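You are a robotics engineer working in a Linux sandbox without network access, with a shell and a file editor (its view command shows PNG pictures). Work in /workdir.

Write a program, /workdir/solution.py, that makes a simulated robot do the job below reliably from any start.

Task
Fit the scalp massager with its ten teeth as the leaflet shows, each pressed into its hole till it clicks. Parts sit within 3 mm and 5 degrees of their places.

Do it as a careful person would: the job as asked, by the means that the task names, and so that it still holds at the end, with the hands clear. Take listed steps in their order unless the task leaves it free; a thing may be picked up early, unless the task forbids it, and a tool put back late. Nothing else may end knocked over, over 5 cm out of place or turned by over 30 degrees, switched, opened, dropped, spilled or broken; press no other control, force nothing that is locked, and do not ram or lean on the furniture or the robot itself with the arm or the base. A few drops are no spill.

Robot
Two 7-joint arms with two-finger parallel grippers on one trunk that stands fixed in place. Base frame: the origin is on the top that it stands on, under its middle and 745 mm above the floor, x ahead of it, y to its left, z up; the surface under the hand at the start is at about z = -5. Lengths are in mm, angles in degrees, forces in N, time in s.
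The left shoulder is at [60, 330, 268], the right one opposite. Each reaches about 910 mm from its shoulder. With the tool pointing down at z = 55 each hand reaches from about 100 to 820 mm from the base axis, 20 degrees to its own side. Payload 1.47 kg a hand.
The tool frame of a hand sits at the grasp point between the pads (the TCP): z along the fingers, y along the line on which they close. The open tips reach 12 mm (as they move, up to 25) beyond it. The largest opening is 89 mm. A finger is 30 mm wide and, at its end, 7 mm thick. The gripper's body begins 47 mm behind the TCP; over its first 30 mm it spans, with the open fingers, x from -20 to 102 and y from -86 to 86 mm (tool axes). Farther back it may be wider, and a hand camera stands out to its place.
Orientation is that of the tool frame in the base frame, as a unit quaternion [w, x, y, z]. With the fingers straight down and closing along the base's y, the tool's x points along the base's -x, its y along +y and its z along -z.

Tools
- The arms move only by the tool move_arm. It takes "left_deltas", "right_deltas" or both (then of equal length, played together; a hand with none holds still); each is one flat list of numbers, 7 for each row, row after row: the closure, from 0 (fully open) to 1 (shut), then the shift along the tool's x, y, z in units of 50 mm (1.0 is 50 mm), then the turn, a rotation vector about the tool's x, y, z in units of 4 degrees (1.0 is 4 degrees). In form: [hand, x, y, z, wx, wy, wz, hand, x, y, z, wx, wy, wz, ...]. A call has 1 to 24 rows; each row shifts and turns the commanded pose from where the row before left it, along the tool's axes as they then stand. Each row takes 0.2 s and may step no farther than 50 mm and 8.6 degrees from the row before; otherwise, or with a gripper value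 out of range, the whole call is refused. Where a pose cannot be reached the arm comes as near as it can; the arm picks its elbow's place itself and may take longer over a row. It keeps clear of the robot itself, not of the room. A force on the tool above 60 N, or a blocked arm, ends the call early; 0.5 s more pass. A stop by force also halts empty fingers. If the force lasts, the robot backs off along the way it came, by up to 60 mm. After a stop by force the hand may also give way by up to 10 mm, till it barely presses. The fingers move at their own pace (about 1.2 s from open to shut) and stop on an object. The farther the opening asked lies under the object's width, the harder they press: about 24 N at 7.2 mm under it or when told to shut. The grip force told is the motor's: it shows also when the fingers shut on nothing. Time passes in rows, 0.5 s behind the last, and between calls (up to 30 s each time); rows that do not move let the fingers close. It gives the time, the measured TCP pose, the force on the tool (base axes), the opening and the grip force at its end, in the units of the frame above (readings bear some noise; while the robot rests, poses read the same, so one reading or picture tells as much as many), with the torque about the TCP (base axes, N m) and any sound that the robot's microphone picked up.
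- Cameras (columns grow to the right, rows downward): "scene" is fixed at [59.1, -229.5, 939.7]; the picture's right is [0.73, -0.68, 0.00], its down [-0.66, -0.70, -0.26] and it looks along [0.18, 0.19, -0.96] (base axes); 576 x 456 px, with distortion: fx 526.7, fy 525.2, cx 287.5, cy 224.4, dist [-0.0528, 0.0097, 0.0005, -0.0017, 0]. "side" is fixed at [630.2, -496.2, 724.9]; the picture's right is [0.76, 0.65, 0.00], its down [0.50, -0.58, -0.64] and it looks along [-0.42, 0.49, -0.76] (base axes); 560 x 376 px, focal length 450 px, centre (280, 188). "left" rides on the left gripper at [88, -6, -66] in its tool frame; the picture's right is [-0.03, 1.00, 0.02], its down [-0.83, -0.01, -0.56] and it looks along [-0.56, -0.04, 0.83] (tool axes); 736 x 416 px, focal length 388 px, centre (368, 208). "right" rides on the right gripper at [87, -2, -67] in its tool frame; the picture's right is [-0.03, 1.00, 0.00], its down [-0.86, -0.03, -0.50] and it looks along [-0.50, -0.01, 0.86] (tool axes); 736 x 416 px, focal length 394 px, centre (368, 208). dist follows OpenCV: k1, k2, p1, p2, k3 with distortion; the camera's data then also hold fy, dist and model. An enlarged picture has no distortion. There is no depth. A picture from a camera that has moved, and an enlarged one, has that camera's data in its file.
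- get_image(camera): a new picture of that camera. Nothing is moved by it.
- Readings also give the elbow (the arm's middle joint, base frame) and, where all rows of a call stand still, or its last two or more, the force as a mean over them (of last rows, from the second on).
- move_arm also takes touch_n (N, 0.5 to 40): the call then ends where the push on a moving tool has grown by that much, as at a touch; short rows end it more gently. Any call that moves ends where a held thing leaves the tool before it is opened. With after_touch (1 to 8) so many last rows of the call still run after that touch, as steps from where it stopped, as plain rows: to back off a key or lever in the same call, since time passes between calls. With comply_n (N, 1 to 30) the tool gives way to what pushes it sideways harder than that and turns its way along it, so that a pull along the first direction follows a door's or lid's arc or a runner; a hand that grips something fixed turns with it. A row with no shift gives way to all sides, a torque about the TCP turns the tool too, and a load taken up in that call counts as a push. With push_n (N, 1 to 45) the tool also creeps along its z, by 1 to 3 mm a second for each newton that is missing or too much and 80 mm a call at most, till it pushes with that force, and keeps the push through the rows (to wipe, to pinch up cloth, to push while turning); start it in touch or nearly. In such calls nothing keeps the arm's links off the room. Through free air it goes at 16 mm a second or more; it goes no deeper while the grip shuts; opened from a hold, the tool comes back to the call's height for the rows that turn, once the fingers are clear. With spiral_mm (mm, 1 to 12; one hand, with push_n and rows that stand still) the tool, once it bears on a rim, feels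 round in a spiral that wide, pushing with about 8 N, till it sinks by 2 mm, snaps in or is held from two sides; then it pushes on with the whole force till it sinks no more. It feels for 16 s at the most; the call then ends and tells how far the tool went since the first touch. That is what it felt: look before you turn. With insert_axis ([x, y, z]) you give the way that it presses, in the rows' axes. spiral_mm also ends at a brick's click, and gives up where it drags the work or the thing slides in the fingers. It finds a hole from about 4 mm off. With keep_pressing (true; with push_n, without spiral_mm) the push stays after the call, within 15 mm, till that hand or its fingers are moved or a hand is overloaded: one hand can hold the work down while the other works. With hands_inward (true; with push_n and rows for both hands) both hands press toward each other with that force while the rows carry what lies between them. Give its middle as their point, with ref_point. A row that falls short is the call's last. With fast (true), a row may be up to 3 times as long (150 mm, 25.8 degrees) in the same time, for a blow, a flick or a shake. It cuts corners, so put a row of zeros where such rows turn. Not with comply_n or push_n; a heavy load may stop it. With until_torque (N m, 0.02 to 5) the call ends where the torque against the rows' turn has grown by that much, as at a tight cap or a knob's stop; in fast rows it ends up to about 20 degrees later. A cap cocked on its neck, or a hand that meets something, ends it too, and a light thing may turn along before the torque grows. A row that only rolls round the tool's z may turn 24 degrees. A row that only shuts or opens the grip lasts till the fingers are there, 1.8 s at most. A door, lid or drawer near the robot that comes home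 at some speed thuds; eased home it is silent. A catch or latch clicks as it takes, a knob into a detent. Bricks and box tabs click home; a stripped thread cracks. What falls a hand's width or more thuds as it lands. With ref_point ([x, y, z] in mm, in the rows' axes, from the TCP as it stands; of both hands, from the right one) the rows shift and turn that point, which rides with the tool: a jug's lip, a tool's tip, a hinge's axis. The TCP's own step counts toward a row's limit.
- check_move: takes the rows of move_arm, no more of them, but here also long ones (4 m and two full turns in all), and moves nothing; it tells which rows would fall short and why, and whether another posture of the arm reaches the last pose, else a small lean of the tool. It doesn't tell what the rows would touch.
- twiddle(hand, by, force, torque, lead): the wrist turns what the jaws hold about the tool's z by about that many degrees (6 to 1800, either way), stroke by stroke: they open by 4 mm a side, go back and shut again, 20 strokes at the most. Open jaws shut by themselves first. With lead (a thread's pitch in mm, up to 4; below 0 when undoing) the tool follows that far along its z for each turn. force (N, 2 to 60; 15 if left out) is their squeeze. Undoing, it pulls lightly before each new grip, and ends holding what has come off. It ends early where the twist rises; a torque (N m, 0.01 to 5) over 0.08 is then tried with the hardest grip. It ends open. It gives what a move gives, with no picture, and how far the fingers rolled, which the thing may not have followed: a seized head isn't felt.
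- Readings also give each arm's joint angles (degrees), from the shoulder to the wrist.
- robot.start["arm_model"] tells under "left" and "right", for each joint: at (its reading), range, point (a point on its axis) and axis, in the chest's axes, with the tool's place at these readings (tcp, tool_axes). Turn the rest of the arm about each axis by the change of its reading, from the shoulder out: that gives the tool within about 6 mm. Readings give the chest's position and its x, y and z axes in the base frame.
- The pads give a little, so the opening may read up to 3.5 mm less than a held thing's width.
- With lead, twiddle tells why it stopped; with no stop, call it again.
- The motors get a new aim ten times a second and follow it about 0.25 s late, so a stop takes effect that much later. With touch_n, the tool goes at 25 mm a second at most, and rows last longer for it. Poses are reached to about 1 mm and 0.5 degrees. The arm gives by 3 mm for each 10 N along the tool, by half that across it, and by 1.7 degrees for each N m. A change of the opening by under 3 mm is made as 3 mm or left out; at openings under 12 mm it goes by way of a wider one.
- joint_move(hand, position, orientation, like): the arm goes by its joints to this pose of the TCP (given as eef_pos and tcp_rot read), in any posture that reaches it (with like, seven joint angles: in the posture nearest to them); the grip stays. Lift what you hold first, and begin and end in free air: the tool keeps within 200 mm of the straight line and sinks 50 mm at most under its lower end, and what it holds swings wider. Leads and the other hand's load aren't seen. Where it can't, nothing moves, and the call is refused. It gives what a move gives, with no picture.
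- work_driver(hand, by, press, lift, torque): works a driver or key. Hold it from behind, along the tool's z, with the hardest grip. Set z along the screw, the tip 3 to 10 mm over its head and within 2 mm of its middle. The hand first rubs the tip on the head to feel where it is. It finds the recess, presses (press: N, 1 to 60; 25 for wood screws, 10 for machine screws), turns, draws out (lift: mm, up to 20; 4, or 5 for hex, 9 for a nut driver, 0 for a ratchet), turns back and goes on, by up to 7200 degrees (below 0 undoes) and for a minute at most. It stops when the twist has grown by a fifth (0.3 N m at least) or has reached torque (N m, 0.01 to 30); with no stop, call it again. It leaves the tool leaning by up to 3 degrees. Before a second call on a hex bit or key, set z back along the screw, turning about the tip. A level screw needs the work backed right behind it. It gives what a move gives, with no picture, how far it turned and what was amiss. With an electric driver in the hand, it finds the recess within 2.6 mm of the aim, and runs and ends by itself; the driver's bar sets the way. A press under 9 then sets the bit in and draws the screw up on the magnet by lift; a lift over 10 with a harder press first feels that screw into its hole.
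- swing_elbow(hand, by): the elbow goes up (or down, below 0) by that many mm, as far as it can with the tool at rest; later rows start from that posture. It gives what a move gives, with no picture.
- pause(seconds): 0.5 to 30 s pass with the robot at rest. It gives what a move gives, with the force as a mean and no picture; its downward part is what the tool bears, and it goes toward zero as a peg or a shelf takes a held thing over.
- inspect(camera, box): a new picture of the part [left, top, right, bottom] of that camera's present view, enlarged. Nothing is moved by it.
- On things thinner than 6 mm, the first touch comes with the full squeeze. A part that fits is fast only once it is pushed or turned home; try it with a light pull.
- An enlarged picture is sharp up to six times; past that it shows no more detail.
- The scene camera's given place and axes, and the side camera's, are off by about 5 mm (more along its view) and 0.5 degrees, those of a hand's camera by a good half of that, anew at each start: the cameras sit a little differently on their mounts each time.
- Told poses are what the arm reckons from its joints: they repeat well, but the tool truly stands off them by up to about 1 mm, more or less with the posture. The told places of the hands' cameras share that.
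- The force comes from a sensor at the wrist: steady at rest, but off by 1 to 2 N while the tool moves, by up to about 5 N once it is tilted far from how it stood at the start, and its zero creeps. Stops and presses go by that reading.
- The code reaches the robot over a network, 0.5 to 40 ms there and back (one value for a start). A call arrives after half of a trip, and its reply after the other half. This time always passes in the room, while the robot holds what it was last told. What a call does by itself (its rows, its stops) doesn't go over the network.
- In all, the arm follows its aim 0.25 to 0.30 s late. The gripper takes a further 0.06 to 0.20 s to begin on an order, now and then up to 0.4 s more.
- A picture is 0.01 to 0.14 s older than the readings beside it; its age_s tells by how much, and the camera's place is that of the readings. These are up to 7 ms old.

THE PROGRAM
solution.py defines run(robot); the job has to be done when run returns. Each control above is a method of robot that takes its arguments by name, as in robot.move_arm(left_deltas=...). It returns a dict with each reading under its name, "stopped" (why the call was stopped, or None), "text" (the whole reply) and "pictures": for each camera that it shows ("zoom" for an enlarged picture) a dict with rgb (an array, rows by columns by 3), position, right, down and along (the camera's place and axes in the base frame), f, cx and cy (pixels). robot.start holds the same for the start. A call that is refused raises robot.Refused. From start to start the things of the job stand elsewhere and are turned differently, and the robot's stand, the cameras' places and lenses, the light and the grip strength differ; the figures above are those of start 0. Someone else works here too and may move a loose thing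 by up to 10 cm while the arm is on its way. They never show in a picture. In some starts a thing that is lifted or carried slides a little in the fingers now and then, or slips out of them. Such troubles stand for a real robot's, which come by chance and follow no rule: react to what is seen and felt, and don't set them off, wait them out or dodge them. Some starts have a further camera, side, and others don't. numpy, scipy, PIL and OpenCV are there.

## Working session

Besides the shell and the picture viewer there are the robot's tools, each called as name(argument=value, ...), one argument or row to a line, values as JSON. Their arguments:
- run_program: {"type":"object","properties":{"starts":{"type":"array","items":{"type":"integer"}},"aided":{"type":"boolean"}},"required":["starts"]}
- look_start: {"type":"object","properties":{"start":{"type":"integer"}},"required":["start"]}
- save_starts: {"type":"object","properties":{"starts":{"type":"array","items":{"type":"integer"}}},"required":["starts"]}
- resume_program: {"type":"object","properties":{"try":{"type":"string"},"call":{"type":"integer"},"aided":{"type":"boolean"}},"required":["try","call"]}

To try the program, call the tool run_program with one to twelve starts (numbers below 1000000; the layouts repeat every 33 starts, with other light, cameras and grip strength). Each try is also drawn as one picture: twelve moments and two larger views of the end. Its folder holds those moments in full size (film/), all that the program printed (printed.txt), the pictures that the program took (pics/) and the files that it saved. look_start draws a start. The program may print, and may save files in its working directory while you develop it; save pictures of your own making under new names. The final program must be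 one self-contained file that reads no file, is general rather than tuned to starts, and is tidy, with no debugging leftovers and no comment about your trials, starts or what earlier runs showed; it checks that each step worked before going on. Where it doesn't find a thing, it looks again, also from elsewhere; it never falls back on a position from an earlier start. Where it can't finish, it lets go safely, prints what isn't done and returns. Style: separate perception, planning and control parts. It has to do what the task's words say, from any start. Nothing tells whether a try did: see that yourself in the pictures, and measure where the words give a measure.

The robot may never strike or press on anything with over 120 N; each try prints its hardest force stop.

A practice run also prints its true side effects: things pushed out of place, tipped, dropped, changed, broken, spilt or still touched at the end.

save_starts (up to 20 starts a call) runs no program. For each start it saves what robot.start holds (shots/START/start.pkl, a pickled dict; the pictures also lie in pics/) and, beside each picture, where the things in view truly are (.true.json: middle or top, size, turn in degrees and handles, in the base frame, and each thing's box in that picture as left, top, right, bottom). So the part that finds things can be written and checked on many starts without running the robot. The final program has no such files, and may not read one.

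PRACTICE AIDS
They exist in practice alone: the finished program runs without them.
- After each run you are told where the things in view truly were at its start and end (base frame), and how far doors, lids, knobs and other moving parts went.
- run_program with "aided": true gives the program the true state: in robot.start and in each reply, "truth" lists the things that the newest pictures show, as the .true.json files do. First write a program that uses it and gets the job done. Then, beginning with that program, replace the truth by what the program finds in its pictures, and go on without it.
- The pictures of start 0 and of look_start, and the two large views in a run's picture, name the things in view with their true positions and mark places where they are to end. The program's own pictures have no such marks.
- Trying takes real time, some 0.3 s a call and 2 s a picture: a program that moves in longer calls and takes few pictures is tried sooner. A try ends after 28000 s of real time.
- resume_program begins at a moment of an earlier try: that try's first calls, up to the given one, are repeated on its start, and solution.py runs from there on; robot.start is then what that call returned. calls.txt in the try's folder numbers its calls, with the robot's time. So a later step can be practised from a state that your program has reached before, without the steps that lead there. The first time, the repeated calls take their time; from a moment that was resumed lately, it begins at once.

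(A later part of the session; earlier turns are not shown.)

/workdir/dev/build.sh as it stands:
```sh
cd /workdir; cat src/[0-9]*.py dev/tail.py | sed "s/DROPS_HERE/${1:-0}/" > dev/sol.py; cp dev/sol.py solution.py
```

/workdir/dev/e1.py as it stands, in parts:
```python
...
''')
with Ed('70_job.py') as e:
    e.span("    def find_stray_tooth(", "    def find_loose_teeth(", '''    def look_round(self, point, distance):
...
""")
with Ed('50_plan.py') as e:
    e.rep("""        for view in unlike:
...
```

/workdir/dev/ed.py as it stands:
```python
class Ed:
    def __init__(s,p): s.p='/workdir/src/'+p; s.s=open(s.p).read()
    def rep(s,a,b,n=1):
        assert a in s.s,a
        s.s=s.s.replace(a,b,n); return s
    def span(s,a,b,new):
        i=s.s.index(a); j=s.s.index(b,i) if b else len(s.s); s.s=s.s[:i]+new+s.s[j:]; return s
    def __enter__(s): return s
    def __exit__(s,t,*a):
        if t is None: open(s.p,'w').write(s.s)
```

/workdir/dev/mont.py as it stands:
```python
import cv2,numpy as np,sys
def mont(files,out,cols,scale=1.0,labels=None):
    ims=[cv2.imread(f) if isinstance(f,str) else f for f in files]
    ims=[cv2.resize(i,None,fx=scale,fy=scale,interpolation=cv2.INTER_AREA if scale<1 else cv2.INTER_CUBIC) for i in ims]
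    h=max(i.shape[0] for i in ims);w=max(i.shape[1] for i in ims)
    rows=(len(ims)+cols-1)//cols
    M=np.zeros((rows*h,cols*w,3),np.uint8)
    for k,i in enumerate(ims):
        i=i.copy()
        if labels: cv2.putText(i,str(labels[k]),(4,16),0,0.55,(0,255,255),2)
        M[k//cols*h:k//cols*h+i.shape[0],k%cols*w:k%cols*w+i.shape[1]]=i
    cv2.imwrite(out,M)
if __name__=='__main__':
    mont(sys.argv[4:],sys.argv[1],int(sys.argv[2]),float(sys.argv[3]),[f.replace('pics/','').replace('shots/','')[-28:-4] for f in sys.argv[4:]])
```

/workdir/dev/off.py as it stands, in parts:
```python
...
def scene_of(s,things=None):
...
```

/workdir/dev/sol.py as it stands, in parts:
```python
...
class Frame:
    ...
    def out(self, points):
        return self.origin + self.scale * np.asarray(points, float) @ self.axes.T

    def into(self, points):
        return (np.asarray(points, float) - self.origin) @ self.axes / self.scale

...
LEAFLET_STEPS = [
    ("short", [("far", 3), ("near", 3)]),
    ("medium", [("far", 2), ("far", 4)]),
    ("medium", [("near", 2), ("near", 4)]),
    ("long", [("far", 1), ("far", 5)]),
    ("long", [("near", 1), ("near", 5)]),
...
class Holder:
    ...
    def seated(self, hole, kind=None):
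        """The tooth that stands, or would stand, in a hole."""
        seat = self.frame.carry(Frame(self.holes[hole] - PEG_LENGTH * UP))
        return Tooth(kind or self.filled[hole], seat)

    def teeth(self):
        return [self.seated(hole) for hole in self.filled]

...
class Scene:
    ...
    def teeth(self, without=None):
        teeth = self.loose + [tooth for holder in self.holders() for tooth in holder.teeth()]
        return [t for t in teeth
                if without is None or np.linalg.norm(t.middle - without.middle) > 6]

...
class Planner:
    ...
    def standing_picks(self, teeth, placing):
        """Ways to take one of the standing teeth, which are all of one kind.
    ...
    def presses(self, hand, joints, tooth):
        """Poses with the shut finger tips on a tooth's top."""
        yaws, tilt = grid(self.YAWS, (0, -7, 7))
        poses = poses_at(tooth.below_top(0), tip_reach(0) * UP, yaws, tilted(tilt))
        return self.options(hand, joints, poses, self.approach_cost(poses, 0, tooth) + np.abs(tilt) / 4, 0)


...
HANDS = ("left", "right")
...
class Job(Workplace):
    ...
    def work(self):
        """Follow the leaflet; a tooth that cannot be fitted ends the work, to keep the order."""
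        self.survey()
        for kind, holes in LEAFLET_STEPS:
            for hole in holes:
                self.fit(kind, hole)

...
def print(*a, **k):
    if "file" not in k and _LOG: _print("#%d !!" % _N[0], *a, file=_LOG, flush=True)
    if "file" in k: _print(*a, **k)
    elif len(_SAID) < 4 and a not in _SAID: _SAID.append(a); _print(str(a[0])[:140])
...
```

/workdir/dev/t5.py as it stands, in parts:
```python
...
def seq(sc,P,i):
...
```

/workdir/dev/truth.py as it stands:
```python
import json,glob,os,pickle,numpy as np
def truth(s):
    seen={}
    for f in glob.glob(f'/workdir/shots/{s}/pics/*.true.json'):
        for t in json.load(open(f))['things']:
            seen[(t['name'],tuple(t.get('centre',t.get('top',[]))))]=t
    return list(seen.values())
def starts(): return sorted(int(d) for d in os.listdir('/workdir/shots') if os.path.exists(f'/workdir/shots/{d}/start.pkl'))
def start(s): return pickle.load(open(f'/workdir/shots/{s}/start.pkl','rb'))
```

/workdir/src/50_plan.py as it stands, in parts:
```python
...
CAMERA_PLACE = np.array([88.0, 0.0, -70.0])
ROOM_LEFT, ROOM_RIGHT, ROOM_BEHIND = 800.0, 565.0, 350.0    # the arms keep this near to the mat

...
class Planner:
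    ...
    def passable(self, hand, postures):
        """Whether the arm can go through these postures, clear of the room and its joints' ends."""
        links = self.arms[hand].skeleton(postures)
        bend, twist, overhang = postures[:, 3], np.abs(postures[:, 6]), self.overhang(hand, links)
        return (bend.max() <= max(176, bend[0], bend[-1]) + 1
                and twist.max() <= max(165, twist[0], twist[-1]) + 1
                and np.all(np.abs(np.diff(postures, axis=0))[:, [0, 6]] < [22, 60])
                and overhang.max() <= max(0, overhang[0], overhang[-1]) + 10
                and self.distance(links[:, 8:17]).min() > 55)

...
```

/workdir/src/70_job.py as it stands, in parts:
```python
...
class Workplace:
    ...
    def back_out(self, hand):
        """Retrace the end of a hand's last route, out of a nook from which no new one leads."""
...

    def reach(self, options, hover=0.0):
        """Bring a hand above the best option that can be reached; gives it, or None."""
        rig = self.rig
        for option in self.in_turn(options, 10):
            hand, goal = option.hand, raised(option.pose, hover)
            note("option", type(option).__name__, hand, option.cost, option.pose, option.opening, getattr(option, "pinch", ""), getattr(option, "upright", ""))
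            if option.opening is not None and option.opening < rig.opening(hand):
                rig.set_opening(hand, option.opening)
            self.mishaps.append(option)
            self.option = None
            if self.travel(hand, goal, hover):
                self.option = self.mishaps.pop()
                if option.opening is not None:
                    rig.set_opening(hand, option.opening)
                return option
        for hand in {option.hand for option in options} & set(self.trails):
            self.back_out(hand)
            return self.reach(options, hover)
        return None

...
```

```bash
cd /workdir; cat dev/tail.py; cat dev/t35.py; cat dev/off.py
```

```text
# DEV
import time as _time, pickle as _pickle, traceback as _tb
_LOG = open("log.txt", "w") if __name__ != "sol" else None
_N = [0]
def _fmt(v):
    if isinstance(v, np.ndarray) and v.ndim == 0: v = float(v)
    if isinstance(v, (np.ndarray, list, tuple)): return "[" + " ".join(_fmt(x) for x in v) + "]"
    if isinstance(v, (float, np.floating)): return "%.1f" % v if abs(v) > 1.2 else "%.3g" % round(v, 3)
    return str(v)
def note(*a):
    print("#%d" % _N[0], *[_fmt(x) for x in a], file=_LOG, flush=True)
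_print = print
def print(*a, **k):
    if "file" not in k and _LOG: _print("#%d !!" % _N[0], *a, file=_LOG, flush=True)
    if "file" in k: _print(*a, **k)
    elif len(_SAID) < 4 and a not in _SAID: _SAID.append(a); _print(str(a[0])[:140])
_SAID = []
class _Spy:
    def __init__(s, r): s._r = r; s.start = r.start; s.Refused = r.Refused; s.calls = [("start", {}, {k: v for k, v in r.start.items() if k != "pictures"})]
    def __getattr__(s, n):
        def f(**k):
            if _N[0] > 2200 or _time.time() - _T0 > 3000: raise SystemExit("DEV limit")
            r = getattr(s._r, n)(**k); _N[0] += 1
            s.calls.append((n, k, {a: b for a, b in r.items() if a != "pictures"}))
            if n == "check_move" and "short" in r["text"]: note("  check", r["text"][:150])
            if r.get("heard"): note("  heard", r["heard"])
            if r.get("stopped") and "as much as was asked" not in r["stopped"]: note("  stopped", r["stopped"])
            return r
        return f
_view = Rig.view
_VIEWS = {}
def _spyview(self, camera, picture, whole):
    v = _view(self, camera, picture, whole)
    if _LOG:
        _VIEWS[_N[0], camera] = _pickle.dumps(dict(pic={k: x for k, x in picture.items() if k != "rgb"}, origin=v.camera.origin, white=v.white, tool=v.tool and (v.tool.origin, v.tool.axes), opening=camera in HANDS and self.opening(camera)))
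        cv2.imwrite("v%03d_%s.png" % (_N[0], camera), picture["rgb"][..., ::-1])
    return v
Rig.view = _spyview
_T0 = _time.time()
def dump(scene):
    F = lambda f: f and (f.origin, f.axes, f.scale)
    _pickle.dump(dict(table=scene.table, scale=scene.scale, work=F(scene.work), leaflet=F(scene.leaflet), mat=scene.mat and (F(scene.mat[0]), scene.mat[1]), holders=[(F(h.frame), h.filled) for h in scene.holders()], loose=[(t.kind, F(t.frame)) for t in scene.loose]), open("scene%d.pkl" % _N[0], "wb"))
    return ""
_DROPS = DROPS_HERE
if _DROPS == -2:
    _rng = np.random.default_rng(int(_time.time() * 1000) % 2**31); _did = set()
    def _move(thing, key, p):
        if key in _did: return
        _did.add(key)
        if _rng.random() > p: return
        d = _rng.choice([8, 20, 40, 70, 100]) * heading(_rng.uniform(0, 360)); o = thing.frame.origin
        thing.frame = Frame(o + d, rotation(_rng.normal(0, 8) * UP)).carry(Frame(-o)).carry(thing.frame); note("MOVE", type(thing).__name__, d)
    _take, _stand, _press = Job.take, Job.stand_in, Job.press
    def _take2(self, kind, hole):
        for i, t in enumerate(self.scene.loose): _move(t, ("l", i, hole), 0.5)
        for i, t in enumerate(self.scene.racks): _move(t, ("r", i, hole), 0.3 * (kind != "short"))
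        return _take(self, kind, hole)
    def _stand2(self, holder, hole): _move(holder, ("s", hole), 0.3); return _stand(self, holder, hole)
    def _press2(self, hole): _move(self.scene.massager, ("p", hole), 0.2); return _press(self, hole)
    Job.take, Job.stand_in, Job.press = _take2, _stand2, _press2
if _DROPS == -1:
    def _work(self):
        self.survey(); rng = np.random.default_rng(int(_time.time() * 1000) % 2**31); sc, rig = self.scene, self.rig
        todo = [(k, h) for k, hs in LEAFLET_STEPS for h in hs]; n = int(rng.integers(2, 6))
        for k, h in todo[:n]: self.fit(k, h)
        for k, h in todo[n:]:
            try:
                self.take(k, h); hand = self.load.pick.hand; here = self.carried()[0].middle
                u = rng.choice([0, 1, 1, rng.random()]); p = here * (1 - u) + sc.massager.mouth(h) * u + rng.normal(0, 9, 3)
                p[2] = sc.table + (rng.uniform(78, 100) if u else rng.uniform(26, 70))
                yaws = self.planner.YAWS
                if not self.reach(self.planner.options(hand, rig.joints(hand), upright_poses(self.load.held, p, yaws), 0 * yaws)): note("no way")
                p = self.carried()[0].middle; rig.set_opening(hand, 16); self.load = None; note("DROP", k, p); self.rise(hand, 30)
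                self.overview(p); views = []
                for _ in range(3):
                    hand = self.aim(np.r_[p[:2], sc.table + 25], 230, 28, unlike=views); rig.set_opening(hand, 89); views.append(rig.picture(hand))
                note("stray", k, p, dump(sc))
            except Setback as e: note("skip", e); self.load = None
    Job.work = _work
if _DROPS > 0:
    _init, _play, _J, _left = Job.__init__, Rig.play, [], [_DROPS]
    def _init2(self, robot): _init(self, robot); _J.append(self); _J.append(np.random.default_rng(int(_time.time() * 1000) % 2**31))
    def _play2(self, hand, rows, **o):
        job, rng = _J
        if job.held(hand) and _left[0] and self.closure[hand] > 0.99 and self.opening(hand) > 5 and len(job.clicked) >= (_DROPS - _left[0]) * 10 / _DROPS and rng.random() < (0.45 if len(rows) > 8 and not o else 0.2):
            k = int(rng.integers(0, len(rows))); _left[0] -= 1
            stop = _play(self, hand, rows[:k + 1], **o)
            note("DROP", job.carried()[0].kind, job.carried()[0].middle)
            self.set_opening(hand, self.opening(hand) + 5); self.set_opening(hand, 0)
            return "the held thing left the tool"
        return _play(self, hand, rows, **o)
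    Job.__init__, Rig.play = _init2, _play2
_run = run
def run(robot):
    spy = _Spy(robot); t = _time.time()
    try: _run(spy)
    except (Exception, SystemExit) as e: note(_tb.format_exc()); _print('CRASH', repr(e)[:200])
    finally:
        note("real", _time.time() - t, "cpu", _time.process_time())
        _pickle.dump((spy.calls, _VIEWS), open("calls.pkl", "wb"))
from rl import *
import re
for d in sorted(glob.glob('/workdir/runs/0'+sys.argv[1]+'_start*/calls.pkl')):
    c=pickle.load(open(d,'rb')); c=c[0] if isinstance(c,tuple) else c
    st=c[0][2]
    if 'arm_model' not in st: continue
    T=[t for x in c[:45] for t in x[2].get('truth') or []]
    R=sorted({tuple(t['centre']) for t in T if t['name']=='tooth rack'},key=lambda p:-p[1]); M=[t for t in T if 'massager' in t['name']]
    if not M or len(R)<2: 
        print(d.split('/')[3],[(n,l) for n,x in enumerate(c) for l in x[2].get('text','').split('\n') if 'leant' in l or 'struck' in l][:3]); continue
    sc=Scene(work=Frame.flat(*M[0]['centre'],bearing(np.subtract(R[-1],R[0]))),plates=[Frame([60,330,0])])
    P=Planner({h:Arm(h,st['arm_model'][h],np.array(st['chest position'])) for h in HANDS},sc)
    idx=[n for n,x in enumerate(c) if 'right_joint angles' in x[2]]
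    L=P.arms['right'].skeleton(np.array([c[n][2]['right_joint angles'] for n in idx]))
    p=sc.work.into(np.concatenate([elbow_housing(L),L[:,8:]],1)); X=p[...,0].max(1); oh=P.overhang('right',L)
    hit=[(n,round(X[i]),round(p[i,p[i,:,0].argmax(),1]),round(oh[i]),l[4:18]+l[-6:]) for i,n in enumerate(idx) for l in c[n][2].get('text','').split('\n') if 'leant' in l or 'struck' in l]
    if hit or X.max()>545: print(d.split('/')[3],'shoulder',round(sc.work.into(P.arms['right'].shoulder)[0]),'maxX',round(X.max()),'oh',round(oh.max()),hit[:3])
import sys,time; sys.path.insert(0,'/workdir/dev')
from sol import *
import sol
sol.note=lambda *a:None
import builtins; print=builtins.print
from truth import truth,start,starts
np.set_printoptions(precision=1,suppress=True,linewidth=200)
import pickle,os,glob,json
RACK_SLOTS=np.array(list(Rack.holes.values()),float)
def _massager(s,sc):
    f=f'/workdir/dev/cache/m{s}.pkl'
    if not os.path.exists(f):
        os.makedirs('/workdir/dev/cache',exist_ok=True)
        vs=[View(p) for p in start(s)['pictures'].values()]
        for v in vs: v.white=white_balance(v)
        (score,fr),v=max(((spot_massager(v,sc,(320,0),640,5),v) for v in vs),key=lambda a:a[0][0])
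        score,fr=spot_massager(v,sc,fr.origin,160,1.5)
        pickle.dump((fr.origin[:2],fr.yaw),open(f,'wb'))
    return pickle.load(open(f,'rb'))
def scene_of(s,things=None):
    T=things or truth(s); st=start(s)
    chest=np.array(st['chest position'],float)
    arms={h:Arm(h,st['arm_model'][h],chest) for h in HANDS}
    sc=Scene(plates=[Frame(a.shoulder*[1,1,0]) for a in arms.values()])
    teeth=[t for t in T if 'wooden tooth' in t['name']]
    up=[t for t in teeth if t['tilt']<20]
    k=sc.scale=float(np.mean([t['size'][2]/TOOTH_LENGTH[t['name'].split()[0]] for t in up]))
    sc.table=float(np.median([t['foot_top_z'][0] for t in up]))-10*k
    m=[t for t in T if 'massager' in t['name']]
    xy,yaw=(m[0]['centre'][:2],m[0]['yaw']) if m else _massager(s,sc)
    sc.massager=Massager(Frame.flat(*xy,sc.table+20*k,yaw,k))
    sc.work=Frame.flat(*xy,0,yaw)
    sc.mat=(Frame.flat(*xy,sc.table+4*k,yaw),((-125,-56,-5),(125,56,0)))
    for t in T:
        if t['name']=='leaflet':
            q=t['size'][0]/420; c=np.array(t['centre'])-heading(t['yaw']+90)*t['size'][1]/2
            sc.leaflet=Frame.flat(c[0],c[1],sc.table,t['yaw'],q).carry(Frame([0,0,0],rotation([60,0,0])))
    for sign in (-1,1):
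        own=[u for u in up if sign*sc.massager.frame.into(u['centre'])[0]>110]
        P=np.array([u['centre'][:2] for u in own]); best=None
        for perm in itertools.permutations(range(5),len(own)):
            Q=RACK_SLOTS[list(perm),:2]*k; a=(P-P.mean(0))@[1,1j]; b=(Q-Q.mean(0))@[1,1j]
            z=np.sum(a*np.conj(b)); z/=abs(z); e=np.abs(a-z*b).max(); o=P.mean(0)@[1,1j]-z*(Q.mean(0)@[1,1j])
            e+=3*abs(np.cos(np.angle(z)-np.radians(yaw)))+min([1]+[abs(o-complex(*t['centre'][:2]))/30 for t in T if t['name']=='tooth rack'])+abs(sc.massager.frame.into([o.real,o.imag,0])[1])/500
            if best is None or e<best[0]: best=(e,perm,o,z)
        e,perm,o,z=best
        sc.racks.append(Rack(Frame.flat(o.real,o.imag,sc.table+19*k,np.degrees(np.angle(z)),k),{h:u['name'].split()[0] for h,u in zip(perm,own)}))
    sc.work=Frame.flat(*xy,0,bearing(sc.racks[1].frame.origin-sc.racks[0].frame.origin))
    for u in teeth:
        if u['tilt']>60:
            def err(t):
                e=0
                for f in glob.glob(f'/workdir/shots/{s}/pics/*.true.json'):
                    v=View(st['pictures'][f.split('_')[-1].split('.')[0]])
                    for w in json.load(open(f))['things']:
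                        if w.get('centre')==u['centre'] and 'box' in w:
                            px=v.project(np.vstack(t.solids())); b=np.array(w['box'])
                            e+=np.abs(px.max(0)-px.min(0)-(b[2:]-b[:2])).sum()
                return e
            sc.loose.append(min((sc.lying(u['name'].split()[0],np.array(u['centre']),u['yaw']+d) for d in (0,90)),key=err))
    return sc,Planner(arms,sc),st

def draw(sc,P,c,half=110,px=1.0,title=''):
    n=int(2*half*px); im=np.full((n,n,3),235,np.uint8)
    def poly(p,col): 
        q=((np.asarray(p)[:,:2]-c[:2])[:,::-1]*-px+n/2); cv2.fillConvexPoly(im,cv2.convexHull(np.int32(q*16)),col,cv2.LINE_AA,4)
    for f,b in [(p,PLATE_BOX) for p in sc.plates]: poly(f.out(corners(b)),(90,90,90)); poly(f.out(rings([(0,63)])),(200,200,200));poly(f.out(rings([(0,50)])),(255,255,255))
    poly(sc.mat[0].out(corners(sc.mat[1])),(90,150,60))
    for h in sc.holders():
        for k,col in zip(h.corners()[::-1],((70,130,170),(100,170,210))): poly(k,col)
    if sc.leaflet: poly(sc.leaflet.out([(-210,0,0),(210,0,0),(-210,300,0),(210,300,0)]),(255,200,200))
    for t in sc.teeth():
        for so in t.solids(): poly(so,dict(short=(255,0,0),medium=(0,0,200),long=(0,0,0))[t.kind])
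    return im
```

```bash
cd /workdir; sh dev/build.sh; cd dev; python t35.py '[012]*' 2>&1 | cut -c1-220 | tail -70; cat t5.py; cat rl.py
```

```text
011_start1 shoulder 320 maxX 571 oh 38 []
011_start2 shoulder 472 maxX 647 oh 93 [(21, 647, 131, 93, 'right upper aro 62 N')]
012_start1 shoulder 320 maxX 579 oh 15 []
012_start18 shoulder 497 maxX 613 oh 55 [(13, 613, -92, 55, 'right forearm o 12 N'), (15, 613, -92, 55, 'right forearm o 18 N'), (16, 613, -92, 55, 'right forearm o 19 N')]
012_start2 shoulder 472 maxX 635 oh 70 [(13, 635, 7, 70, 'right forearm o 91 N')]
012_start4 shoulder 449 maxX 569 oh 23 []
015_start1 shoulder 320 maxX 580 oh 16 []
015_start2 shoulder 472 maxX 600 oh 35 []
015_start4 shoulder 449 maxX 635 oh 80 [(277, 625, -110, 69, 'right forearm o 75 N'), (279, 632, -120, 77, 'right forearm o 54 N'), (281, 632, -122, 77, 'right forearm o 51 N')]
015_start7 shoulder 451 maxX 585 oh 36 [(224, 579, -164, 27, 'right forearm o 70 N'), (283, 579, -212, 31, 'right forearm o 47 N'), (328, 577, -267, 33, 'right forearm o 52 N')]
015_start8 shoulder 438 maxX 570 oh 15 []
016_start10 shoulder 343 maxX 550 oh 53 []
016_start13 shoulder 480 maxX 579 oh 21 [(164, 566, -37, 4, 'right forearm o 20 N'), (165, 559, -57, -1, 'right forearm to 9 N'), (166, 576, -66, 16, 'right forearm o 23 N')]
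016_start15 shoulder 524 maxX 561 oh 10 []
016_start27 shoulder 531 maxX 552 oh 1 []
016_start7 shoulder 450 maxX 547 oh 1 []
017_start13 shoulder 480 maxX 563 oh 8 []
017_start14 shoulder 462 maxX 606 oh 44 [(67, 606, -42, 44, 'right forearm o 73 N')]
017_start17 shoulder 409 maxX 557 oh -3 []
017_start18 shoulder 497 maxX 567 oh 4 []
017_start22 shoulder 492 maxX 548 oh 0 []
017_start4 shoulder 449 maxX 549 oh -1 []
018_start17 shoulder 409 maxX 559 oh 3 []
018_start4 shoulder 449 maxX 548 oh -3 []
021_start18 shoulder 497 maxX 563 oh 0 []
021_start19 shoulder 460 maxX 568 oh 17 []
021_start21 shoulder 457 maxX 561 oh 0 []
021_start23 shoulder 350 maxX 580 oh 18 []
021_start4 shoulder 449 maxX 546 oh -5 []
021_start50 shoulder 409 maxX 564 oh 7 []
024_start16 shoulder 500 maxX 551 oh 3 []
024_start17 shoulder 409 maxX 561 oh 5 []
024_start25 shoulder 365 maxX 608 oh 45 [(154, 608, 26, 45, 'right forearm  182 N'), (156, 572, -93, 15, 'right forearm o 13 N'), (157, 595, 36, 33, 'right forearm o 74 N')]
024_start26 shoulder 460 maxX 570 oh 19 []
024_start28 shoulder 480 maxX 573 oh 22 []
024_start30 shoulder 473 maxX 560 oh 20 []
024_start50 shoulder 409 maxX 574 oh 13 []
025_start37 shoulder 449 maxX 552 oh 5 []
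025_start41 shoulder 438 maxX 581 oh 43 []
025_start47 shoulder 462 maxX 560 oh 18 []
025_start50 shoulder 409 maxX 576 oh 14 []
025_start58 shoulder 365 maxX 572 oh 10 []
026_start51 shoulder 497 maxX 570 oh 6 []
026_start54 shoulder 457 maxX 565 oh 10 []
026_start56 shoulder 349 maxX 561 oh 0 []
029_start50 shoulder 409 maxX 582 oh 20 [(90, 582, 35, 20, 'right forearm o 57 N'), (92, 582, 28, 19, 'right forearm o 61 N'), (94, 582, 21, 18, 'right forearm o 14 N')]
from off import *
def d(p): return '%s%.1f %s'%(p.hand[0],p.cost,(('UP' if p.upright else 'mv')+'%d'%p.opening) if isinstance(p,Pick) else ('roll' if p.lift<0 else 'shove')+'%.0f'%np.linalg.norm(p.stroke*p.follows))
def seq(sc,P,i):
    o=[]; f=sc.racks[0].frame; fl=dict(sc.racks[0].filled)
    for k in range(6):
        tooth=sc.loose[i]
        ops=P.lying_picks(tooth,lambda h:P.insertion_cost(h,sc.massager,('far',3)))
        if min([99]+[p.cost for p in ops])>6.5: ops+=P.nudges(tooth)
        if min([99]+[p.cost for p in ops])>10 and 'DRAG' not in str(o): ops+=P.drags(tooth)
        if min([99]+[p.cost for p in ops])>12: ops+=P.clearings(tooth)
        if not ops: o.append('STUCK'); break
        p=min(ops,key=lambda p:p.cost); o.append(d(p))
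        if isinstance(p,Drag): o[-1]+=' DRAG%s'%p.stroke[:2]; sc.racks[0].frame=Frame(p.stroke).carry(sc.racks[0].frame); continue
        if p.tooth is not tooth:
            o[-1]='CLEAR'; r=sc.racks[0]; del r.filled[min(r.filled,key=lambda h:np.linalg.norm(r.seated(h).middle-p.tooth.middle))]; continue
        if isinstance(p,Pick): break
        sc.loose[i]=sc.lying(tooth.kind,tooth.middle+p.stroke*p.follows,bearing(tooth.frame.axis))
    sc.racks[0].frame=f; sc.racks[0].filled=fl
    return o
if __name__=='__main__':
  for s in map(int,sys.argv[1:]):
    sc,P,st=scene_of(s)
    for i,t0 in enumerate(list(sc.loose)):
      out=[];t=time.time()
      for flip in (0,180):
        sc.loose[i]=sc.lying('short',t0.middle,bearing(t0.frame.axis)+flip)
        out.append(' > '.join(seq(sc,P,i)))
      sc.loose[i]=t0
      if '>' in str(out) or 'STUCK' in str(out): print(s,t0.middle[:2],out,'%.0fs'%(time.time()-t),flush=True)
from off import *
class Run:
    def __init__(s,name):
        r,st=name.split('_'); s.d='/workdir/runs/%03d_start%s'%(int(r),st)
        s.calls,s.views=pickle.load(open(s.d+'/calls.pkl','rb'))
    def view(s,n,cam=None):
        (n,cam),=[k for k in s.views if k[0]==n and cam in (None,k[1])]
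        m=pickle.loads(s.views[n,cam]); pic=dict(m['pic'],rgb=cv2.imread('%s/v%03d_%s.png'%(s.d,n,cam))[...,::-1].copy())
        v=View(pic); v.camera=Frame(m['origin'],v.camera.axes); v.white=m['white']; v.name=cam
        if m['tool']:
            v.tool=Frame(*m['tool']); v.opening=m['opening']
            v.blocked=v.cover([v.tool.out(corners(b)) for b in hand_boxes(m['opening'])[:4]],2)
        return v
    def tool(s,n,hand):
        while hand+'_eef_pos' not in s.calls[n][2]: n-=1
        r=s.calls[n][2]; w,x,y,z=r[hand+'_tcp_rot']
        return Frame(r[hand+'_eef_pos'],Rotation.from_quat([x,y,z,w]).as_matrix())
    def scene(s,n):
        d=pickle.load(open(s.d+'/scene%d.pkl'%n,'rb')); F=lambda f:f and Frame(*f); H=d['holders']
        sc=Scene(d['table'],d['scale'],F(d['work']),Massager(F(H[0][0]),H[0][1]),d['mat'] and (F(d['mat'][0]),d['mat'][1]),F(d['leaflet']),[Rack(F(f),x) for f,x in H[1:]],[Tooth(k,F(f)) for k,f in d['loose']])
        st=s.calls[0][2]; sc.plates=[Frame(np.array([60.,y,0])) for y in (330,-330)]
        return sc,Planner({h:Arm(h,st['arm_model'][h],np.array(st['chest position'])) for h in HANDS},sc)
    def truth(s,n,name='tooth'):
        return [t for t in s.calls[n][2].get('truth') or [] if name in t['name'] and 'rack' not in t['name'].replace(name,'',name!='tooth')]
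def overlay(v,solids_cols,gamma=0.7):
    im=np.uint8(255*(v.rgb[...,::-1]/255)**gamma).copy()
    for solids,col in solids_cols:
        for so in solids:
            cv2.polylines(im,[cv2.convexHull(np.int32(v.project(so)*16))],True,col,1,cv2.LINE_AA,4)
    return im
from mont import mont
```

```bash
cd /workdir/dev; cat > t36.py <<'E'
from off import *
from t5 import seq
def whole(s):
    sc,P,st=scene_of(s); out=[]; J={h:np.array(st[h+'_joint angles']) for h in HANDS}
    lo=[' > '.join(seq(sc,P,i)) for i in range(len(sc.loose))]
    for kind,holes in LEAFLET_STEPS:
        for hole in holes:
            placing=partial(P.insertion_cost,holder=sc.massager,hole=hole)
            l=[t for t in sc.loose if t.kind==kind]
            if l: sc.loose.remove(l[0]); o='-'
            else:
                racked=[t for r in sc.racks for t in r.teeth() if t.kind==kind]
                ps=P.standing_picks(racked,placing) if racked else []
                if ps:
                    p=min(ps,key=lambda p:p.cost); o='%s%.1f'%(p.hand[0],p.cost)
                    for r in sc.racks:
                        for h in list(r.filled):
                            if np.allclose(r.seated(h).middle,p.tooth.middle): del r.filled[h]
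                else: o='XX' if racked else '?'
            sc.massager.filled[hole]=kind
            pr=[x for h in HANDS for x in P.presses(h,J[h],sc.massager.seated(hole))]
            out.append(o+('' if pr else '!P'))
    return ' '.join(out),lo,round(sc.work.into(P.arms['right'].shoulder)[0])
R=float(sys.argv[1]); sol.ROOM_RIGHT=R
for s in map(int,sys.argv[2:]):
    print(s,*whole(s),flush=True)
E
export OMP_NUM_THREADS=1 OPENBLAS_NUM_THREADS=1
(timeout 560 python t36.py 565 $(seq 0 32) > a565.txt 2>&1 &) ; timeout 560 python t36.py 535 $(seq 0 32) > a535.txt 2>&1; sleep 15; paste -d'\n' a565.txt a535.txt | cut -c1-170
```

```text
0 - - l0.3 r0.4 r1.3 r1.9 l0.5 r0.8 r1.3 r1.8 ['r6.7 mv49', 'r1.7 UP24'] 210
0 - - l0.3 r0.4 r1.3 r1.9 l0.5 r0.8 r1.3 r1.8 ['r6.7 mv49', 'r1.7 UP24'] 210
1 - - l0.4 l0.5 r2.7 r3.2 l0.7 r2.3 l2.2 r2.5 ['l8.9 roll8 > l6.8 mv17', 'l5.4 mv24'] 321
1 - - l0.4 l0.5 r2.7 r3.2 l0.7 r2.3 l2.2 r2.5 ['l8.9 roll8 > l6.8 mv17', 'l5.4 mv24'] 321
2 - - l0.7 l0.8 l1.6 l1.5 l0.9 l0.7 l1.4 l1.4 ['l8.2 roll11 > l5.7 mv24', 'l3.2 UP17'] 472
2 - - l0.7 l0.8 l1.6 l1.5 l0.9 l0.7 l1.4 l1.4 ['l8.2 roll11 > l5.7 mv24', 'l3.2 UP17'] 472
3 - - l0.3 r0.4 l0.4 r1.2 l0.4 r0.6 r1.1 r1.6 ['r8.5 roll8 > l4.7 UP24', 'r6.4 mv50'] 196
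3 - - l0.3 r0.4 l0.4 r1.2 l0.4 r0.6 r1.1 r1.6 ['r8.5 roll8 > l4.7 UP24', 'r6.4 mv50'] 196
4 - - r1.2 r1.1 r2.0 l1.6 r1.5 l1.8 l2.5 l2.2 ['l11.9 roll6 > l10.3 roll11 > l8.5 roll20 > l5.8 mv24', 'l8.5 roll4 > l6.4 roll8 > l2.2 UP24'] 447
4 - - r1.3 l1.4 l2.1 l1.6 r1.9 l1.8 l2.5 l2.2 ['l11.9 roll6 > l10.3 roll11 > l8.5 roll20 > l5.8 mv24', 'l8.5 roll4 > l6.4 roll8 > l2.2 UP24'] 447
5 - - l0.4 r0.7 r1.4 r1.5 l0.4 l0.5 r0.5 r1.1 ['l7.4 mv24', 'l7.1 roll8 > l5.8 mv24'] 231
5 - - l0.4 r0.7 r1.4 r1.5 l0.4 l0.5 r0.5 r1.1 ['l7.4 mv24', 'l7.1 roll8 > l5.8 mv24'] 231
6 - - l0.5 r0.6 r0.7 r1.2 r0.5 r0.5 r0.7 r0.8 ['r5.8 mv49', 'l5.0 mv24'] 199
6 - - l0.5 r0.6 r0.7 r1.2 r0.5 r0.5 r0.7 r0.8 ['r5.8 mv49', 'l5.0 mv24'] 199
7 - r1.1 r1.0 l1.0 l1.8 l1.8 l1.4 l1.0 l1.9 l1.9 ['l2.7 UP24'] 451
7 - l1.1 l1.2 l1.0 l1.8 l1.8 l1.4 l1.0 l1.9 l1.9 ['l2.7 UP24'] 451
8 - l1.3 l0.7 l0.6 l1.8 l1.6 l1.0 l0.9 l1.6 l2.0 ['l5.3 mv51'] 438
8 - l1.3 l0.7 l0.6 l1.8 l1.6 l1.0 l0.9 l1.6 l2.0 ['l5.3 mv51'] 438
9 - - l0.4 r0.6 r0.7 r1.0 r0.3 r0.4 r0.4 l1.4 ['l7.2 mv49', 'r6.1 mv49'] 186
9 - - l0.4 r0.6 r0.7 r1.0 r0.3 r0.4 r0.4 l1.4 ['l7.2 mv49', 'r6.1 mv49'] 186
10 - - r1.5 r1.6 l2.1 l3.4 l2.0 r2.3 l2.9 l2.8 ['l3.8 UP24', 'l11.4 roll4 > l10.8 roll11 > l6.9 mv24'] 331
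10 - - r1.5 r1.6 l2.1 l3.4 l2.0 r2.3 l2.9 l2.8 ['l3.8 UP24', 'l11.4 roll4 > l10.8 roll11 > l6.9 mv24'] 331
11 - - l0.4 r0.5 r0.8 r1.4 l0.3 r0.3 l0.3 r1.2 ['r4.6 mv24', 'l3.5 UP24'] 213
11 - - l0.4 r0.5 r0.8 r1.4 l0.3 r0.3 l0.3 r1.2 ['r4.6 mv24', 'l3.5 UP24'] 213
12 - - r0.5 r0.7 r1.2 r1.3 l0.4 r0.6 r0.7 r1.6 ['r7.6 mv50', 'r7.0 UP24 DRAG[-6.4 31.3] > r2.0 UP24'] 200
12 - - r0.5 r0.7 r1.2 r1.3 l0.4 r0.6 r0.7 r1.6 ['r7.6 mv50', 'r7.0 UP24 DRAG[-6.4 31.3] > r2.0 UP24'] 200
13 - - l1.1 l0.8 l1.8 l1.5 l1.1 l0.9 l1.6 l1.2 ['l5.5 mv24', 'l6.6 roll8 > l5.1 mv24'] 481
13 - - l1.1 l0.8 l1.8 l1.5 l1.1 l0.9 l1.6 l1.2 ['l5.5 mv24', 'l6.6 roll8 > l5.1 mv24'] 481
14 - - l0.3 l0.4 l1.0 l1.3 l0.4 l0.4 l0.6 l0.6 ['l6.7 mv49', 'l8.7 roll8 > l5.8 mv49'] 462
14 - - l0.3 l0.4 l1.0 l1.3 l0.4 l0.4 l0.6 l0.6 ['l6.7 mv49', 'l8.7 roll8 > l5.8 mv49'] 462
15 - - r1.9 l1.5 l2.5 l2.0 r2.0 l1.3 l2.7 l1.8 ['l5.4 mv24', 'l3.3 UP24'] 514
15 - - l2.1 l1.5 l2.5 l2.0 l2.2 l1.3 l2.7 l1.8 ['l5.4 mv24', 'l3.3 UP24'] 514
16 - ? r1.6 l1.7 l2.7 l2.6 r1.8 l1.5 r2.4 l2.2 ['l9.9 roll20 > l6.8 mv24'] 512
16 - ? r1.9 l1.7 l2.7 l2.6 r2.1 l1.5 l2.5 l1.9 ['l9.9 roll20 > l6.8 mv24'] 512
17 - - l1.7 l1.5 l2.7 l3.2 l1.7 l1.5 l2.1 l2.2 ['r7.6 mv47', 'r15.7 UP24 DRAG[ 19.6 -25.3] > l8.4 roll20 > l3.9 UP24'] 412
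17 - - l1.7 l1.5 l2.7 l3.2 l1.7 l1.5 l2.1 l2.2 ['r7.6 mv47', 'r15.7 UP24 DRAG[ 19.6 -25.3] > l8.4 roll20 > l3.9 UP24'] 412
18 - - l1.9 l1.9 l2.6 l2.5 l2.1 l1.2 l2.6 l1.6 ['l9.3 roll15 > l7.0 mv51', 'l13.9 roll6 > l10.4 mv51'] 497
18 - - l1.9 l1.9 l2.6 l2.5 l2.1 l1.2 l2.6 l1.6 ['l9.3 roll15 > l7.0 mv51', 'l13.9 roll6 > l10.4 mv51'] 497
19 - - l0.8 l0.7 l1.3 l1.1 l1.1 l0.8 l1.6 l1.4 ['r2.7 UP24', 'l5.6 UP17'] 461
19 - - l0.8 l0.7 l1.3 l1.1 l1.1 l0.8 l1.6 l1.4 ['r2.7 UP24', 'l5.6 UP17'] 461
20 - r0.2 r0.3 r0.5 r0.6 r0.9 r0.3 r0.4 l0.4 r1.5 ['r4.1 UP17'] 122
20 - r0.2 r0.3 r0.5 r0.6 r0.9 r0.3 r0.4 l0.4 r1.5 ['r4.1 UP17'] 122
21 - - l1.3 l1.3 l1.6 l1.6 l1.3 l1.5 l2.2 l1.9 ['l4.9 mv24', 'r7.5 mv48'] 457
21 - - l1.3 l1.3 l1.6 l1.6 l1.3 l1.5 l2.2 l1.9 ['l4.9 mv24', 'r7.5 mv48'] 457
22 - - l1.3 l1.5 l2.0 l1.8 l1.3 l0.7 l2.2 l1.7 ['l7.0 UP24 DRAG[-4.5 31.7] > l5.1 mv24', 'l5.8 mv17'] 492
22 - - l1.3 l1.5 l2.0 l1.8 l1.3 l0.7 l2.2 l1.7 ['l7.0 UP24 DRAG[-4.5 31.7] > l5.1 mv24', 'l5.8 mv17'] 492
23 - l2.4 r1.3 r1.5 r2.6 r3.5 r1.4 r1.4 l2.1 r2.4 ['r8.9 UP24 DRAG[31.8  3.8] > l7.3 mv24'] 350
```

```bash
cd /workdir/dev; python - <<'E'
from ed import Ed
with Ed('50_plan.py') as e:
    e.rep("800.0, 565.0, 350.0","800.0, 532.0, 350.0")
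    e.rep("overhang[-1]) + 10","overhang[-1]) + 8")
with Ed('70_job.py') as e:
    e.rep('''    def reach(self, options, hover=0.0):
        """Bring a hand above the best option that can be reached; gives it, or None."""
        rig = self.rig
''','''    def reach(self, options, hover=0.0):
        """Bring a hand above the best option that can be reached; gives it, or None."""
        option = self.reach_from_here(options, hover)
        stuck = {other.hand for other in options} & set(self.trails)
        if option or not stuck:
            return option
        for hand in sorted(stuck):
            self.back_out(hand)
        return self.reach_from_here(options, hover)

    def reach_from_here(self, options, hover):
        rig = self.rig
''')
    e.rep('''        for hand in {option.hand for option in options} & set(self.trails):
            self.back_out(hand)
            return self.reach(options, hover)
''','')
E
sh build.sh
export OMP_NUM_THREADS=1 OPENBLAS_NUM_THREADS=1
(timeout 400 python t36.py 565 $(seq 23 32) > a565.txt 2>&1 &) ; timeout 400 python t36.py 532 $(seq 23 32) > a535.txt 2>&1; sleep 10; paste -d'\n' a565.txt a535.txt | cut -c1-170
```

```text
23 - l2.4 r1.3 r1.5 r2.6 r3.5 r1.4 r1.4 l2.1 r2.4 ['r8.9 UP24 DRAG[31.8  3.8] > l7.3 mv24'] 350
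23 - l2.4 r1.3 r1.5 r2.6 r3.5 r1.4 r1.4 l2.1 r2.4 ['r8.9 UP24 DRAG[31.8  3.8] > l7.3 mv24'] 350
24 - l0.8 l0.6 l0.9 r2.0 r3.0 r0.8 r1.9 r1.6 r2.2 ['r2.2 UP24'] 172
24 - l0.8 l0.6 l0.9 r2.0 r3.0 r0.8 r1.9 r1.6 r2.2 ['r2.2 UP24'] 172
25 - - l1.9 r2.3 l3.4 r3.5 l2.1 l2.2 l2.8 r3.2 ['l13.8 shove40 > r6.8 mv24', 'l3.8 UP24'] 365
25 - - l1.9 r2.3 l3.4 r3.5 l2.1 l2.2 l2.8 r3.2 ['l13.8 shove40 > r6.8 mv24', 'l3.8 UP24'] 365
26 - r1.5 r1.1 r1.1 l2.0 l1.5 l1.7 l1.0 l2.1 l1.9 ['l6.2 roll8 > l2.6 UP24'] 460
26 - l1.4 r1.5 l1.1 l2.0 l1.5 l1.7 l1.0 l2.1 l1.9 ['l6.2 roll8 > l2.6 UP24'] 460
27 - - r2.3 l1.9 l2.6 l3.2 l2.4 l2.1 l2.4 l2.2 ['l5.1 mv24', 'l5.9 mv24'] 530
27 - - l2.3 l1.9 l2.6 l3.2 l2.4 l2.1 l2.4 l2.2 ['l5.1 mv24', 'l5.9 mv24'] 530
28 - - r1.5 r1.3 l2.3 l2.0 r2.0 l1.3 l2.6 l1.9 ['r7.0 mv49', 'l7.3 roll8 > l5.8 mv24'] 470
28 - - r1.9 l1.4 l2.3 l2.0 l2.1 l1.3 l2.6 l1.9 ['r7.0 mv49', 'l7.3 roll8 > l5.8 mv24'] 470
29 - - r0.4 r0.4 r1.3 r1.4 r0.4 r0.5 r0.6 r0.7 ['r3.1 UP17', 'r2.5 UP24'] -257
29 - - r0.4 r0.4 r1.3 r1.4 r0.4 r0.5 r0.6 r0.7 ['r3.1 UP17', 'r2.5 UP24'] -257
30 - - l0.5 l0.4 l0.9 l1.0 l0.5 l0.3 l0.8 l0.6 ['l7.1 mv17', 'l9.1 roll8 > l6.1 mv50'] 473
30 - - l0.5 l0.4 l0.9 l1.0 l0.5 l0.3 l0.8 l0.6 ['l7.1 mv17', 'l9.1 roll8 > l6.1 mv50'] 473
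31 - r0.8 r0.6 l0.6 r0.8 l1.3 r0.4 r0.4 r0.8 r1.0 ['l6.7 mv24'] 219
31 - r0.8 r0.6 l0.6 r0.8 l1.3 r0.4 r0.4 r0.8 r1.0 ['l6.7 mv24'] 219
32 - l0.5 l0.5 l0.7 l0.6 r1.6 r0.5 r1.7 r1.7 r2.0 ['r5.8 mv51'] 147
32 - l0.5 l0.5 l0.7 l0.6 r1.6 r0.5 r1.7 r1.7 r2.0 ['r5.8 mv51'] 147
```

```bash
cd /workdir; cat src/05_geometry.py src/10_models.py
```

```text
# ======================================================================
# Geometry
# ======================================================================

def unit(v):
    v = np.asarray(v, float)
    return v / np.maximum(np.linalg.norm(v, axis=-1, keepdims=True), 1e-9)


def heading(yaw, pitch=0.0):
    """Unit vector with that bearing and elevation."""
    a, b = np.broadcast_arrays(np.radians(yaw), np.radians(pitch))
    return np.stack([np.cos(a) * np.cos(b), np.sin(a) * np.cos(b), np.sin(b)], -1)


def bearing(v):
    v = np.asarray(v, float)
    return np.degrees(np.arctan2(v[..., 1], v[..., 0]))


def wrap(angle):
    return (angle + 180.0) % 360.0 - 180.0


def rotation(vector):
    """Rotation matrices of rotation vectors given in degrees."""
    return Rotation.from_rotvec(vector, degrees=True).as_matrix()


def turn_between(a, b):
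    """Rotation vector of the shortest turn that takes direction a to b."""
    axis = np.cross(a, b)
    angle = np.arctan2(np.linalg.norm(axis, axis=-1), np.sum(a * b, -1))
    return unit(axis) * np.degrees(angle)[..., None]


class Frame:
    """A placement: origin, axes (as columns) and a size factor."""

    def __init__(self, origin, axes=np.eye(3), scale=1.0):
        self.origin, self.axes, self.scale = np.asarray(origin, float), axes, scale

    @classmethod
    def flat(cls, x, y, z, yaw, scale=1.0):
        return cls([x, y, z], rotation(UP * yaw), scale)

    @classmethod
    def along(cls, origin, axis, scale=1.0):
        """A frame whose z axis is the given direction."""
        z = unit(axis)
        x = unit(np.cross(np.eye(3)[np.argmin(np.abs(z))], z))
        return cls(origin, np.column_stack([x, np.cross(z, x), z]), scale)

    @property
    def yaw(self):
        return float(bearing(self.axes[:, 0]))

    @property
    def axis(self):
        return self.axes[:, 2]

    def out(self, points):
        return self.origin + self.scale * np.asarray(points, float) @ self.axes.T

    def into(self, points):
        return (np.asarray(points, float) - self.origin) @ self.axes / self.scale

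    def carry(self, inner):
        """Where a frame that is given inside this one stands outside it."""
        return Frame(self.out(inner.origin), self.axes @ inner.axes, self.scale * inner.scale)

    def relative(self, outer):
        """The reverse of carry."""
        return Frame(self.into(outer.origin), self.axes.T @ outer.axes, outer.scale / self.scale)

    def moved(self, step):
        """Shifted by step[:3], turned by step[3:6] and grown by the share step[6]."""
        return Frame(self.origin + step[:3], rotation(step[3:6]) @ self.axes,
                     self.scale * (1.0 + step[6]))


def freedoms(shifts=(), turns=(), growth=0.0):
    """Steps for Frame.moved, each as large as the uncertainty that it stands for."""
    steps = [[*v, 0, 0, 0, 0] for v in shifts] + [[0, 0, 0, *v, 0] for v in turns]
    return np.array(steps + [[0] * 6 + [growth]] * bool(growth), float)


def corners(box):
    return np.array(list(itertools.product(*np.transpose(box))), float)


def box_distance(points, box):
    low, high = np.asarray(box, float)
    beyond = np.maximum(low - points, points - high)
    outside = np.maximum(beyond, 0)
    deepest = np.maximum(np.maximum(beyond[..., 0], beyond[..., 1]), beyond[..., 2])
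    return np.sqrt(np.einsum("...i,...i", outside, outside)) + np.minimum(deepest, 0)


def box_edges(box, spacing):
    ends = corners(box)
    return np.unique(np.vstack([np.linspace(a, b, int(np.linalg.norm(a - b) / spacing) + 2)
                                for a, b in itertools.combinations(ends, 2)
                                if np.count_nonzero(a - b) == 1]), axis=0)


def rings(profile, centre=(0.0, 0.0)):
    """Points on a solid of revolution with the given (height, radius) profile."""
    circle = heading(np.arange(0, 360, 7.5))
    return np.vstack([circle * r + [centre[0], centre[1], z] for z, r in profile])


def grid(*ranges):
    """All combinations of the values, as one flat array for each range."""
    return [g.ravel().astype(float) for g in np.meshgrid(*ranges, indexing="ij")]


# ======================================================================
# Models of the things (at their nominal size) and of the hand
# ======================================================================

# A tooth's frame sits at the tip of its peg, with z toward its round top.
TOOTH_LENGTH = {"short": 39.0, "medium": 47.0, "long": 55.0}
TOOTH_RADIUS = 5.0
TOOTH_TAPER = 1.2
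PEG_LENGTH = 9.0
FREE_DEPTH = 6.5        # a peg slides in about this far before it has to be pressed

# The massager's frame sits in the middle of its top, with x toward the handle.
# The rows are named as in the leaflet's figures, where the handle is on the right.
MASSAGER_HEIGHT = 16.0
MAT_HEIGHT = 4.0
LEAFLET_STEPS = [
    ("short", [("far", 3), ("near", 3)]),
    ("medium", [("far", 2), ("far", 4)]),
    ("medium", [("near", 2), ("near", 4)]),
    ("long", [("far", 1), ("far", 5)]),
    ("long", [("near", 1), ("near", 5)]),
]

# A rack's frame sits in the middle of its top, with x along its long side.
RACK_HEIGHT = 19.0

# The leaflet's frame sits in the middle of its lower edge, with y up the page.
LEAFLET_SLOPE = 60.0
LEAFLET_BOX = ((-212, 0, -170), (212, 305, 0))
LEAFLET_FIGURES = np.array([(-155, 188, 0), (-45, 168, 0), (54, 163, 0), (163, 175, 0),
                            (-155, 44, 0), (-53, 47, 0), (50, 62, 0), (146, 63, 0)], float)

# Each arm's column stands on a plate, whose frame sits under the shoulder.
PLATE_BOX = ((-88, -66, -15), (82, 66, 0))

FINGER_HALF_WIDTH = 15.7
FINGER_THICKNESS = 7.0
FULL_OPENING = 89.0
PICK_OPENING = 24.0
RELEASE_OPENING = 14.5
PAD_GIVE = 0.7


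def tooth_solids(kind):
    top = TOOTH_LENGTH[kind]
    return [rings([(0, 2.0), (1.5, 3.5), (PEG_LENGTH, 3.5)]),
            rings([(PEG_LENGTH, 5.23), (top - 2.8, 4.55), (top - 1.6, 4.3), (top - 0.7, 3.65),
                   (top - 0.2, 2.9), (top, 2.0)])]


def massager_solids():
    """Head and handle: slabs with rounded edges."""
    head = [(-105.2, 12.5), (-104.7, 16), (-103.2, 19.2), (-101, 21.7), (-98, 23.7), (-95, 24.7),
            (-92, 25), (6, 25), (10, 24.5), (14, 23), (30, 14.2), (37, 12.5)]
    handle = [(30, 12.2), (85, 15.3), (92, 14.3), (99, 11), (103.5, 6.5), (105.2, 2)]
    solids = []
    for half in (head, handle):
        ring = np.array(half + [(x, -y) for x, y in half[::-1]], float)
        way = unit(np.roll(ring, -1, 0) - ring) + unit(ring - np.roll(ring, 1, 0))
        inward = unit(way)[:, ::-1] * [1, -1]
        levels = [(0, 4), (-0.3, 2.5), (-1.2, 1.2), (-2.5, 0.3), (-4, 0), (-12, 0), (-13.5, 0.3),
                  (-14.8, 1.2), (-16, 4)]
        solids.append(np.vstack([np.c_[ring + inset * inward, np.full(len(ring), z)]
                                 for z, inset in levels]))
    return solids


def tip_reach(opening):
    """How far the finger tips stand beyond the TCP; they swing on 55 mm links."""
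    sideways = opening / 2 - 8.9
    return math.sqrt(55.0 ** 2 - sideways ** 2) - 30.1


def hand_boxes(opening):
    """Boxes round the hand in the tool frame; the first four are the fingers."""
    tip, half, wide = tip_reach(opening), opening / 2, FINGER_HALF_WIDTH
    boxes = []
    for thick, low, high in ((FINGER_THICKNESS, tip - 18, tip), (12.5, tip - 50, tip - 18)):
        boxes += [((-wide, half, low), (wide, half + thick, high)),
                  ((-wide, -half - thick, low), (wide, -half, high))]
    knuckle, body = half + 36, 51 + 0.4 * opening
    return np.array(boxes + [
        ((-20, -knuckle, -50), (20, knuckle, tip - 47)), ((-20, -body, -105), (20, body, -47)),
        ((-39, -52, -150), (39, 52, -68)), ((-45, -45, -200), (45, 45, -150)),
        ((70, -22, -92), (106, 22, -47)), ((35, -12, -112), (90, 12, -66))])


@dataclass(eq=False)
class Tooth:
    kind: str
    frame: Frame

    @property
    def length(self):
        return TOOTH_LENGTH[self.kind] * self.frame.scale

    def below_top(self, depth):
        return self.frame.origin + (self.length - depth) * self.frame.axis

    @property
    def middle(self):
        return self.below_top(self.length / 2)

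    @property
    def flat(self):
        return abs(self.frame.axis[2]) < 0.1

    @property
    def erect(self):
        return self.frame.axis[2] > 0.98

    def solids(self):
        return [self.frame.out(solid) for solid in tooth_solids(self.kind)]

    def balls(self):
        """The tooth as a chain of spheres (x, y, z, radius)."""
        top = TOOTH_LENGTH[self.kind]
        height = np.linspace(3.5, top - 3.8, 12)
        radius = np.interp(height, [8, 12, top], [3.5, 5.2, 4.6]) * self.frame.scale
        return np.c_[self.frame.out(height[:, None] * UP), radius]


@dataclass(eq=False)
class Holder:
    """The massager or a rack: a block with holes, some of which hold a tooth."""
    frame: Frame
    filled: dict = field(default_factory=dict)
    holes, bore, boxes, body = {}, 0.0, [], []

    def mouth(self, hole):
        return self.frame.out(self.holes[hole])

    def seated(self, hole, kind=None):
        """The tooth that stands, or would stand, in a hole."""
        seat = self.frame.carry(Frame(self.holes[hole] - PEG_LENGTH * UP))
        return Tooth(kind or self.filled[hole], seat)

    def teeth(self):
        return [self.seated(hole) for hole in self.filled]

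    def corners(self):
        return [self.frame.out(corners(box)) for box in self.boxes]


class Massager(Holder):
    holes = {(row, i + 1): np.array([first + 19.0 * i, y, 0.0])
             for row, first, y in (("far", -79.1, 12.5), ("near", -88.6, -12.5)) for i in range(5)}
    bore = 3.68
    boxes = [((-105, -25, -16), (25, 25, 0)), ((25, -16, -16), (106, 16, 0))]
    body = massager_solids()


class Rack(Holder):
    holes = dict(enumerate(np.array([(-48, 20, 0), (0, 20, 0), (48, 20, 0), (-24, -20, 0), (24, -20, 0)])))
    bore = 4.15
    boxes = [((-61.8, -35.8, -13), (61.8, 35.8, 0)), ((-65, -40, -18), (65, 40, -13))]
    body = [corners(box) for box in boxes]


@dataclass
class Scene:
    """What is known of the things on the table."""
    table: float = -5.0
    scale: float = 1.0
    work: Frame = None      # where the massager lay at first
    massager: Holder = None
    mat: tuple = None
    leaflet: Frame = None
    racks: list = field(default_factory=list)
    loose: list = field(default_factory=list)
    plates: list = field(default_factory=list)

    def holders(self):
        return ([self.massager] if self.massager else []) + self.racks

    def teeth(self, without=None):
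        teeth = self.loose + [tooth for holder in self.holders() for tooth in holder.teeth()]
        return [t for t in teeth
                if without is None or np.linalg.norm(t.middle - without.middle) > 6]

    def blocks(self):
        """(frame, box) of all that a tooth may lie on."""
        blocks = [(holder.frame, box) for holder in self.holders() for box in holder.boxes]
        return blocks + ([self.mat] if self.mat else []) + [(plate, PLATE_BOX) for plate in self.plates]

    def ground(self, point):
        """Height of the surface under a point."""
        height = self.table
        for frame, (low, high) in self.blocks():
            local = frame.into(point)
            if np.all(local[:2] > low[:2]) and np.all(local[:2] < high[:2]):
                height = max(height, frame.out(high)[2])
        return height

    def lying(self, kind, middle, yaw):
        """A tooth that lies flat on what is under that point, with its top toward the yaw."""
        axis = heading(yaw, -TOOTH_TAPER)
        middle = np.r_[middle[:2], self.ground(middle) + TOOTH_RADIUS * self.scale]
        return Tooth(kind, Frame.along(middle - axis * TOOTH_LENGTH[kind] * self.scale / 2, axis, self.scale))
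```

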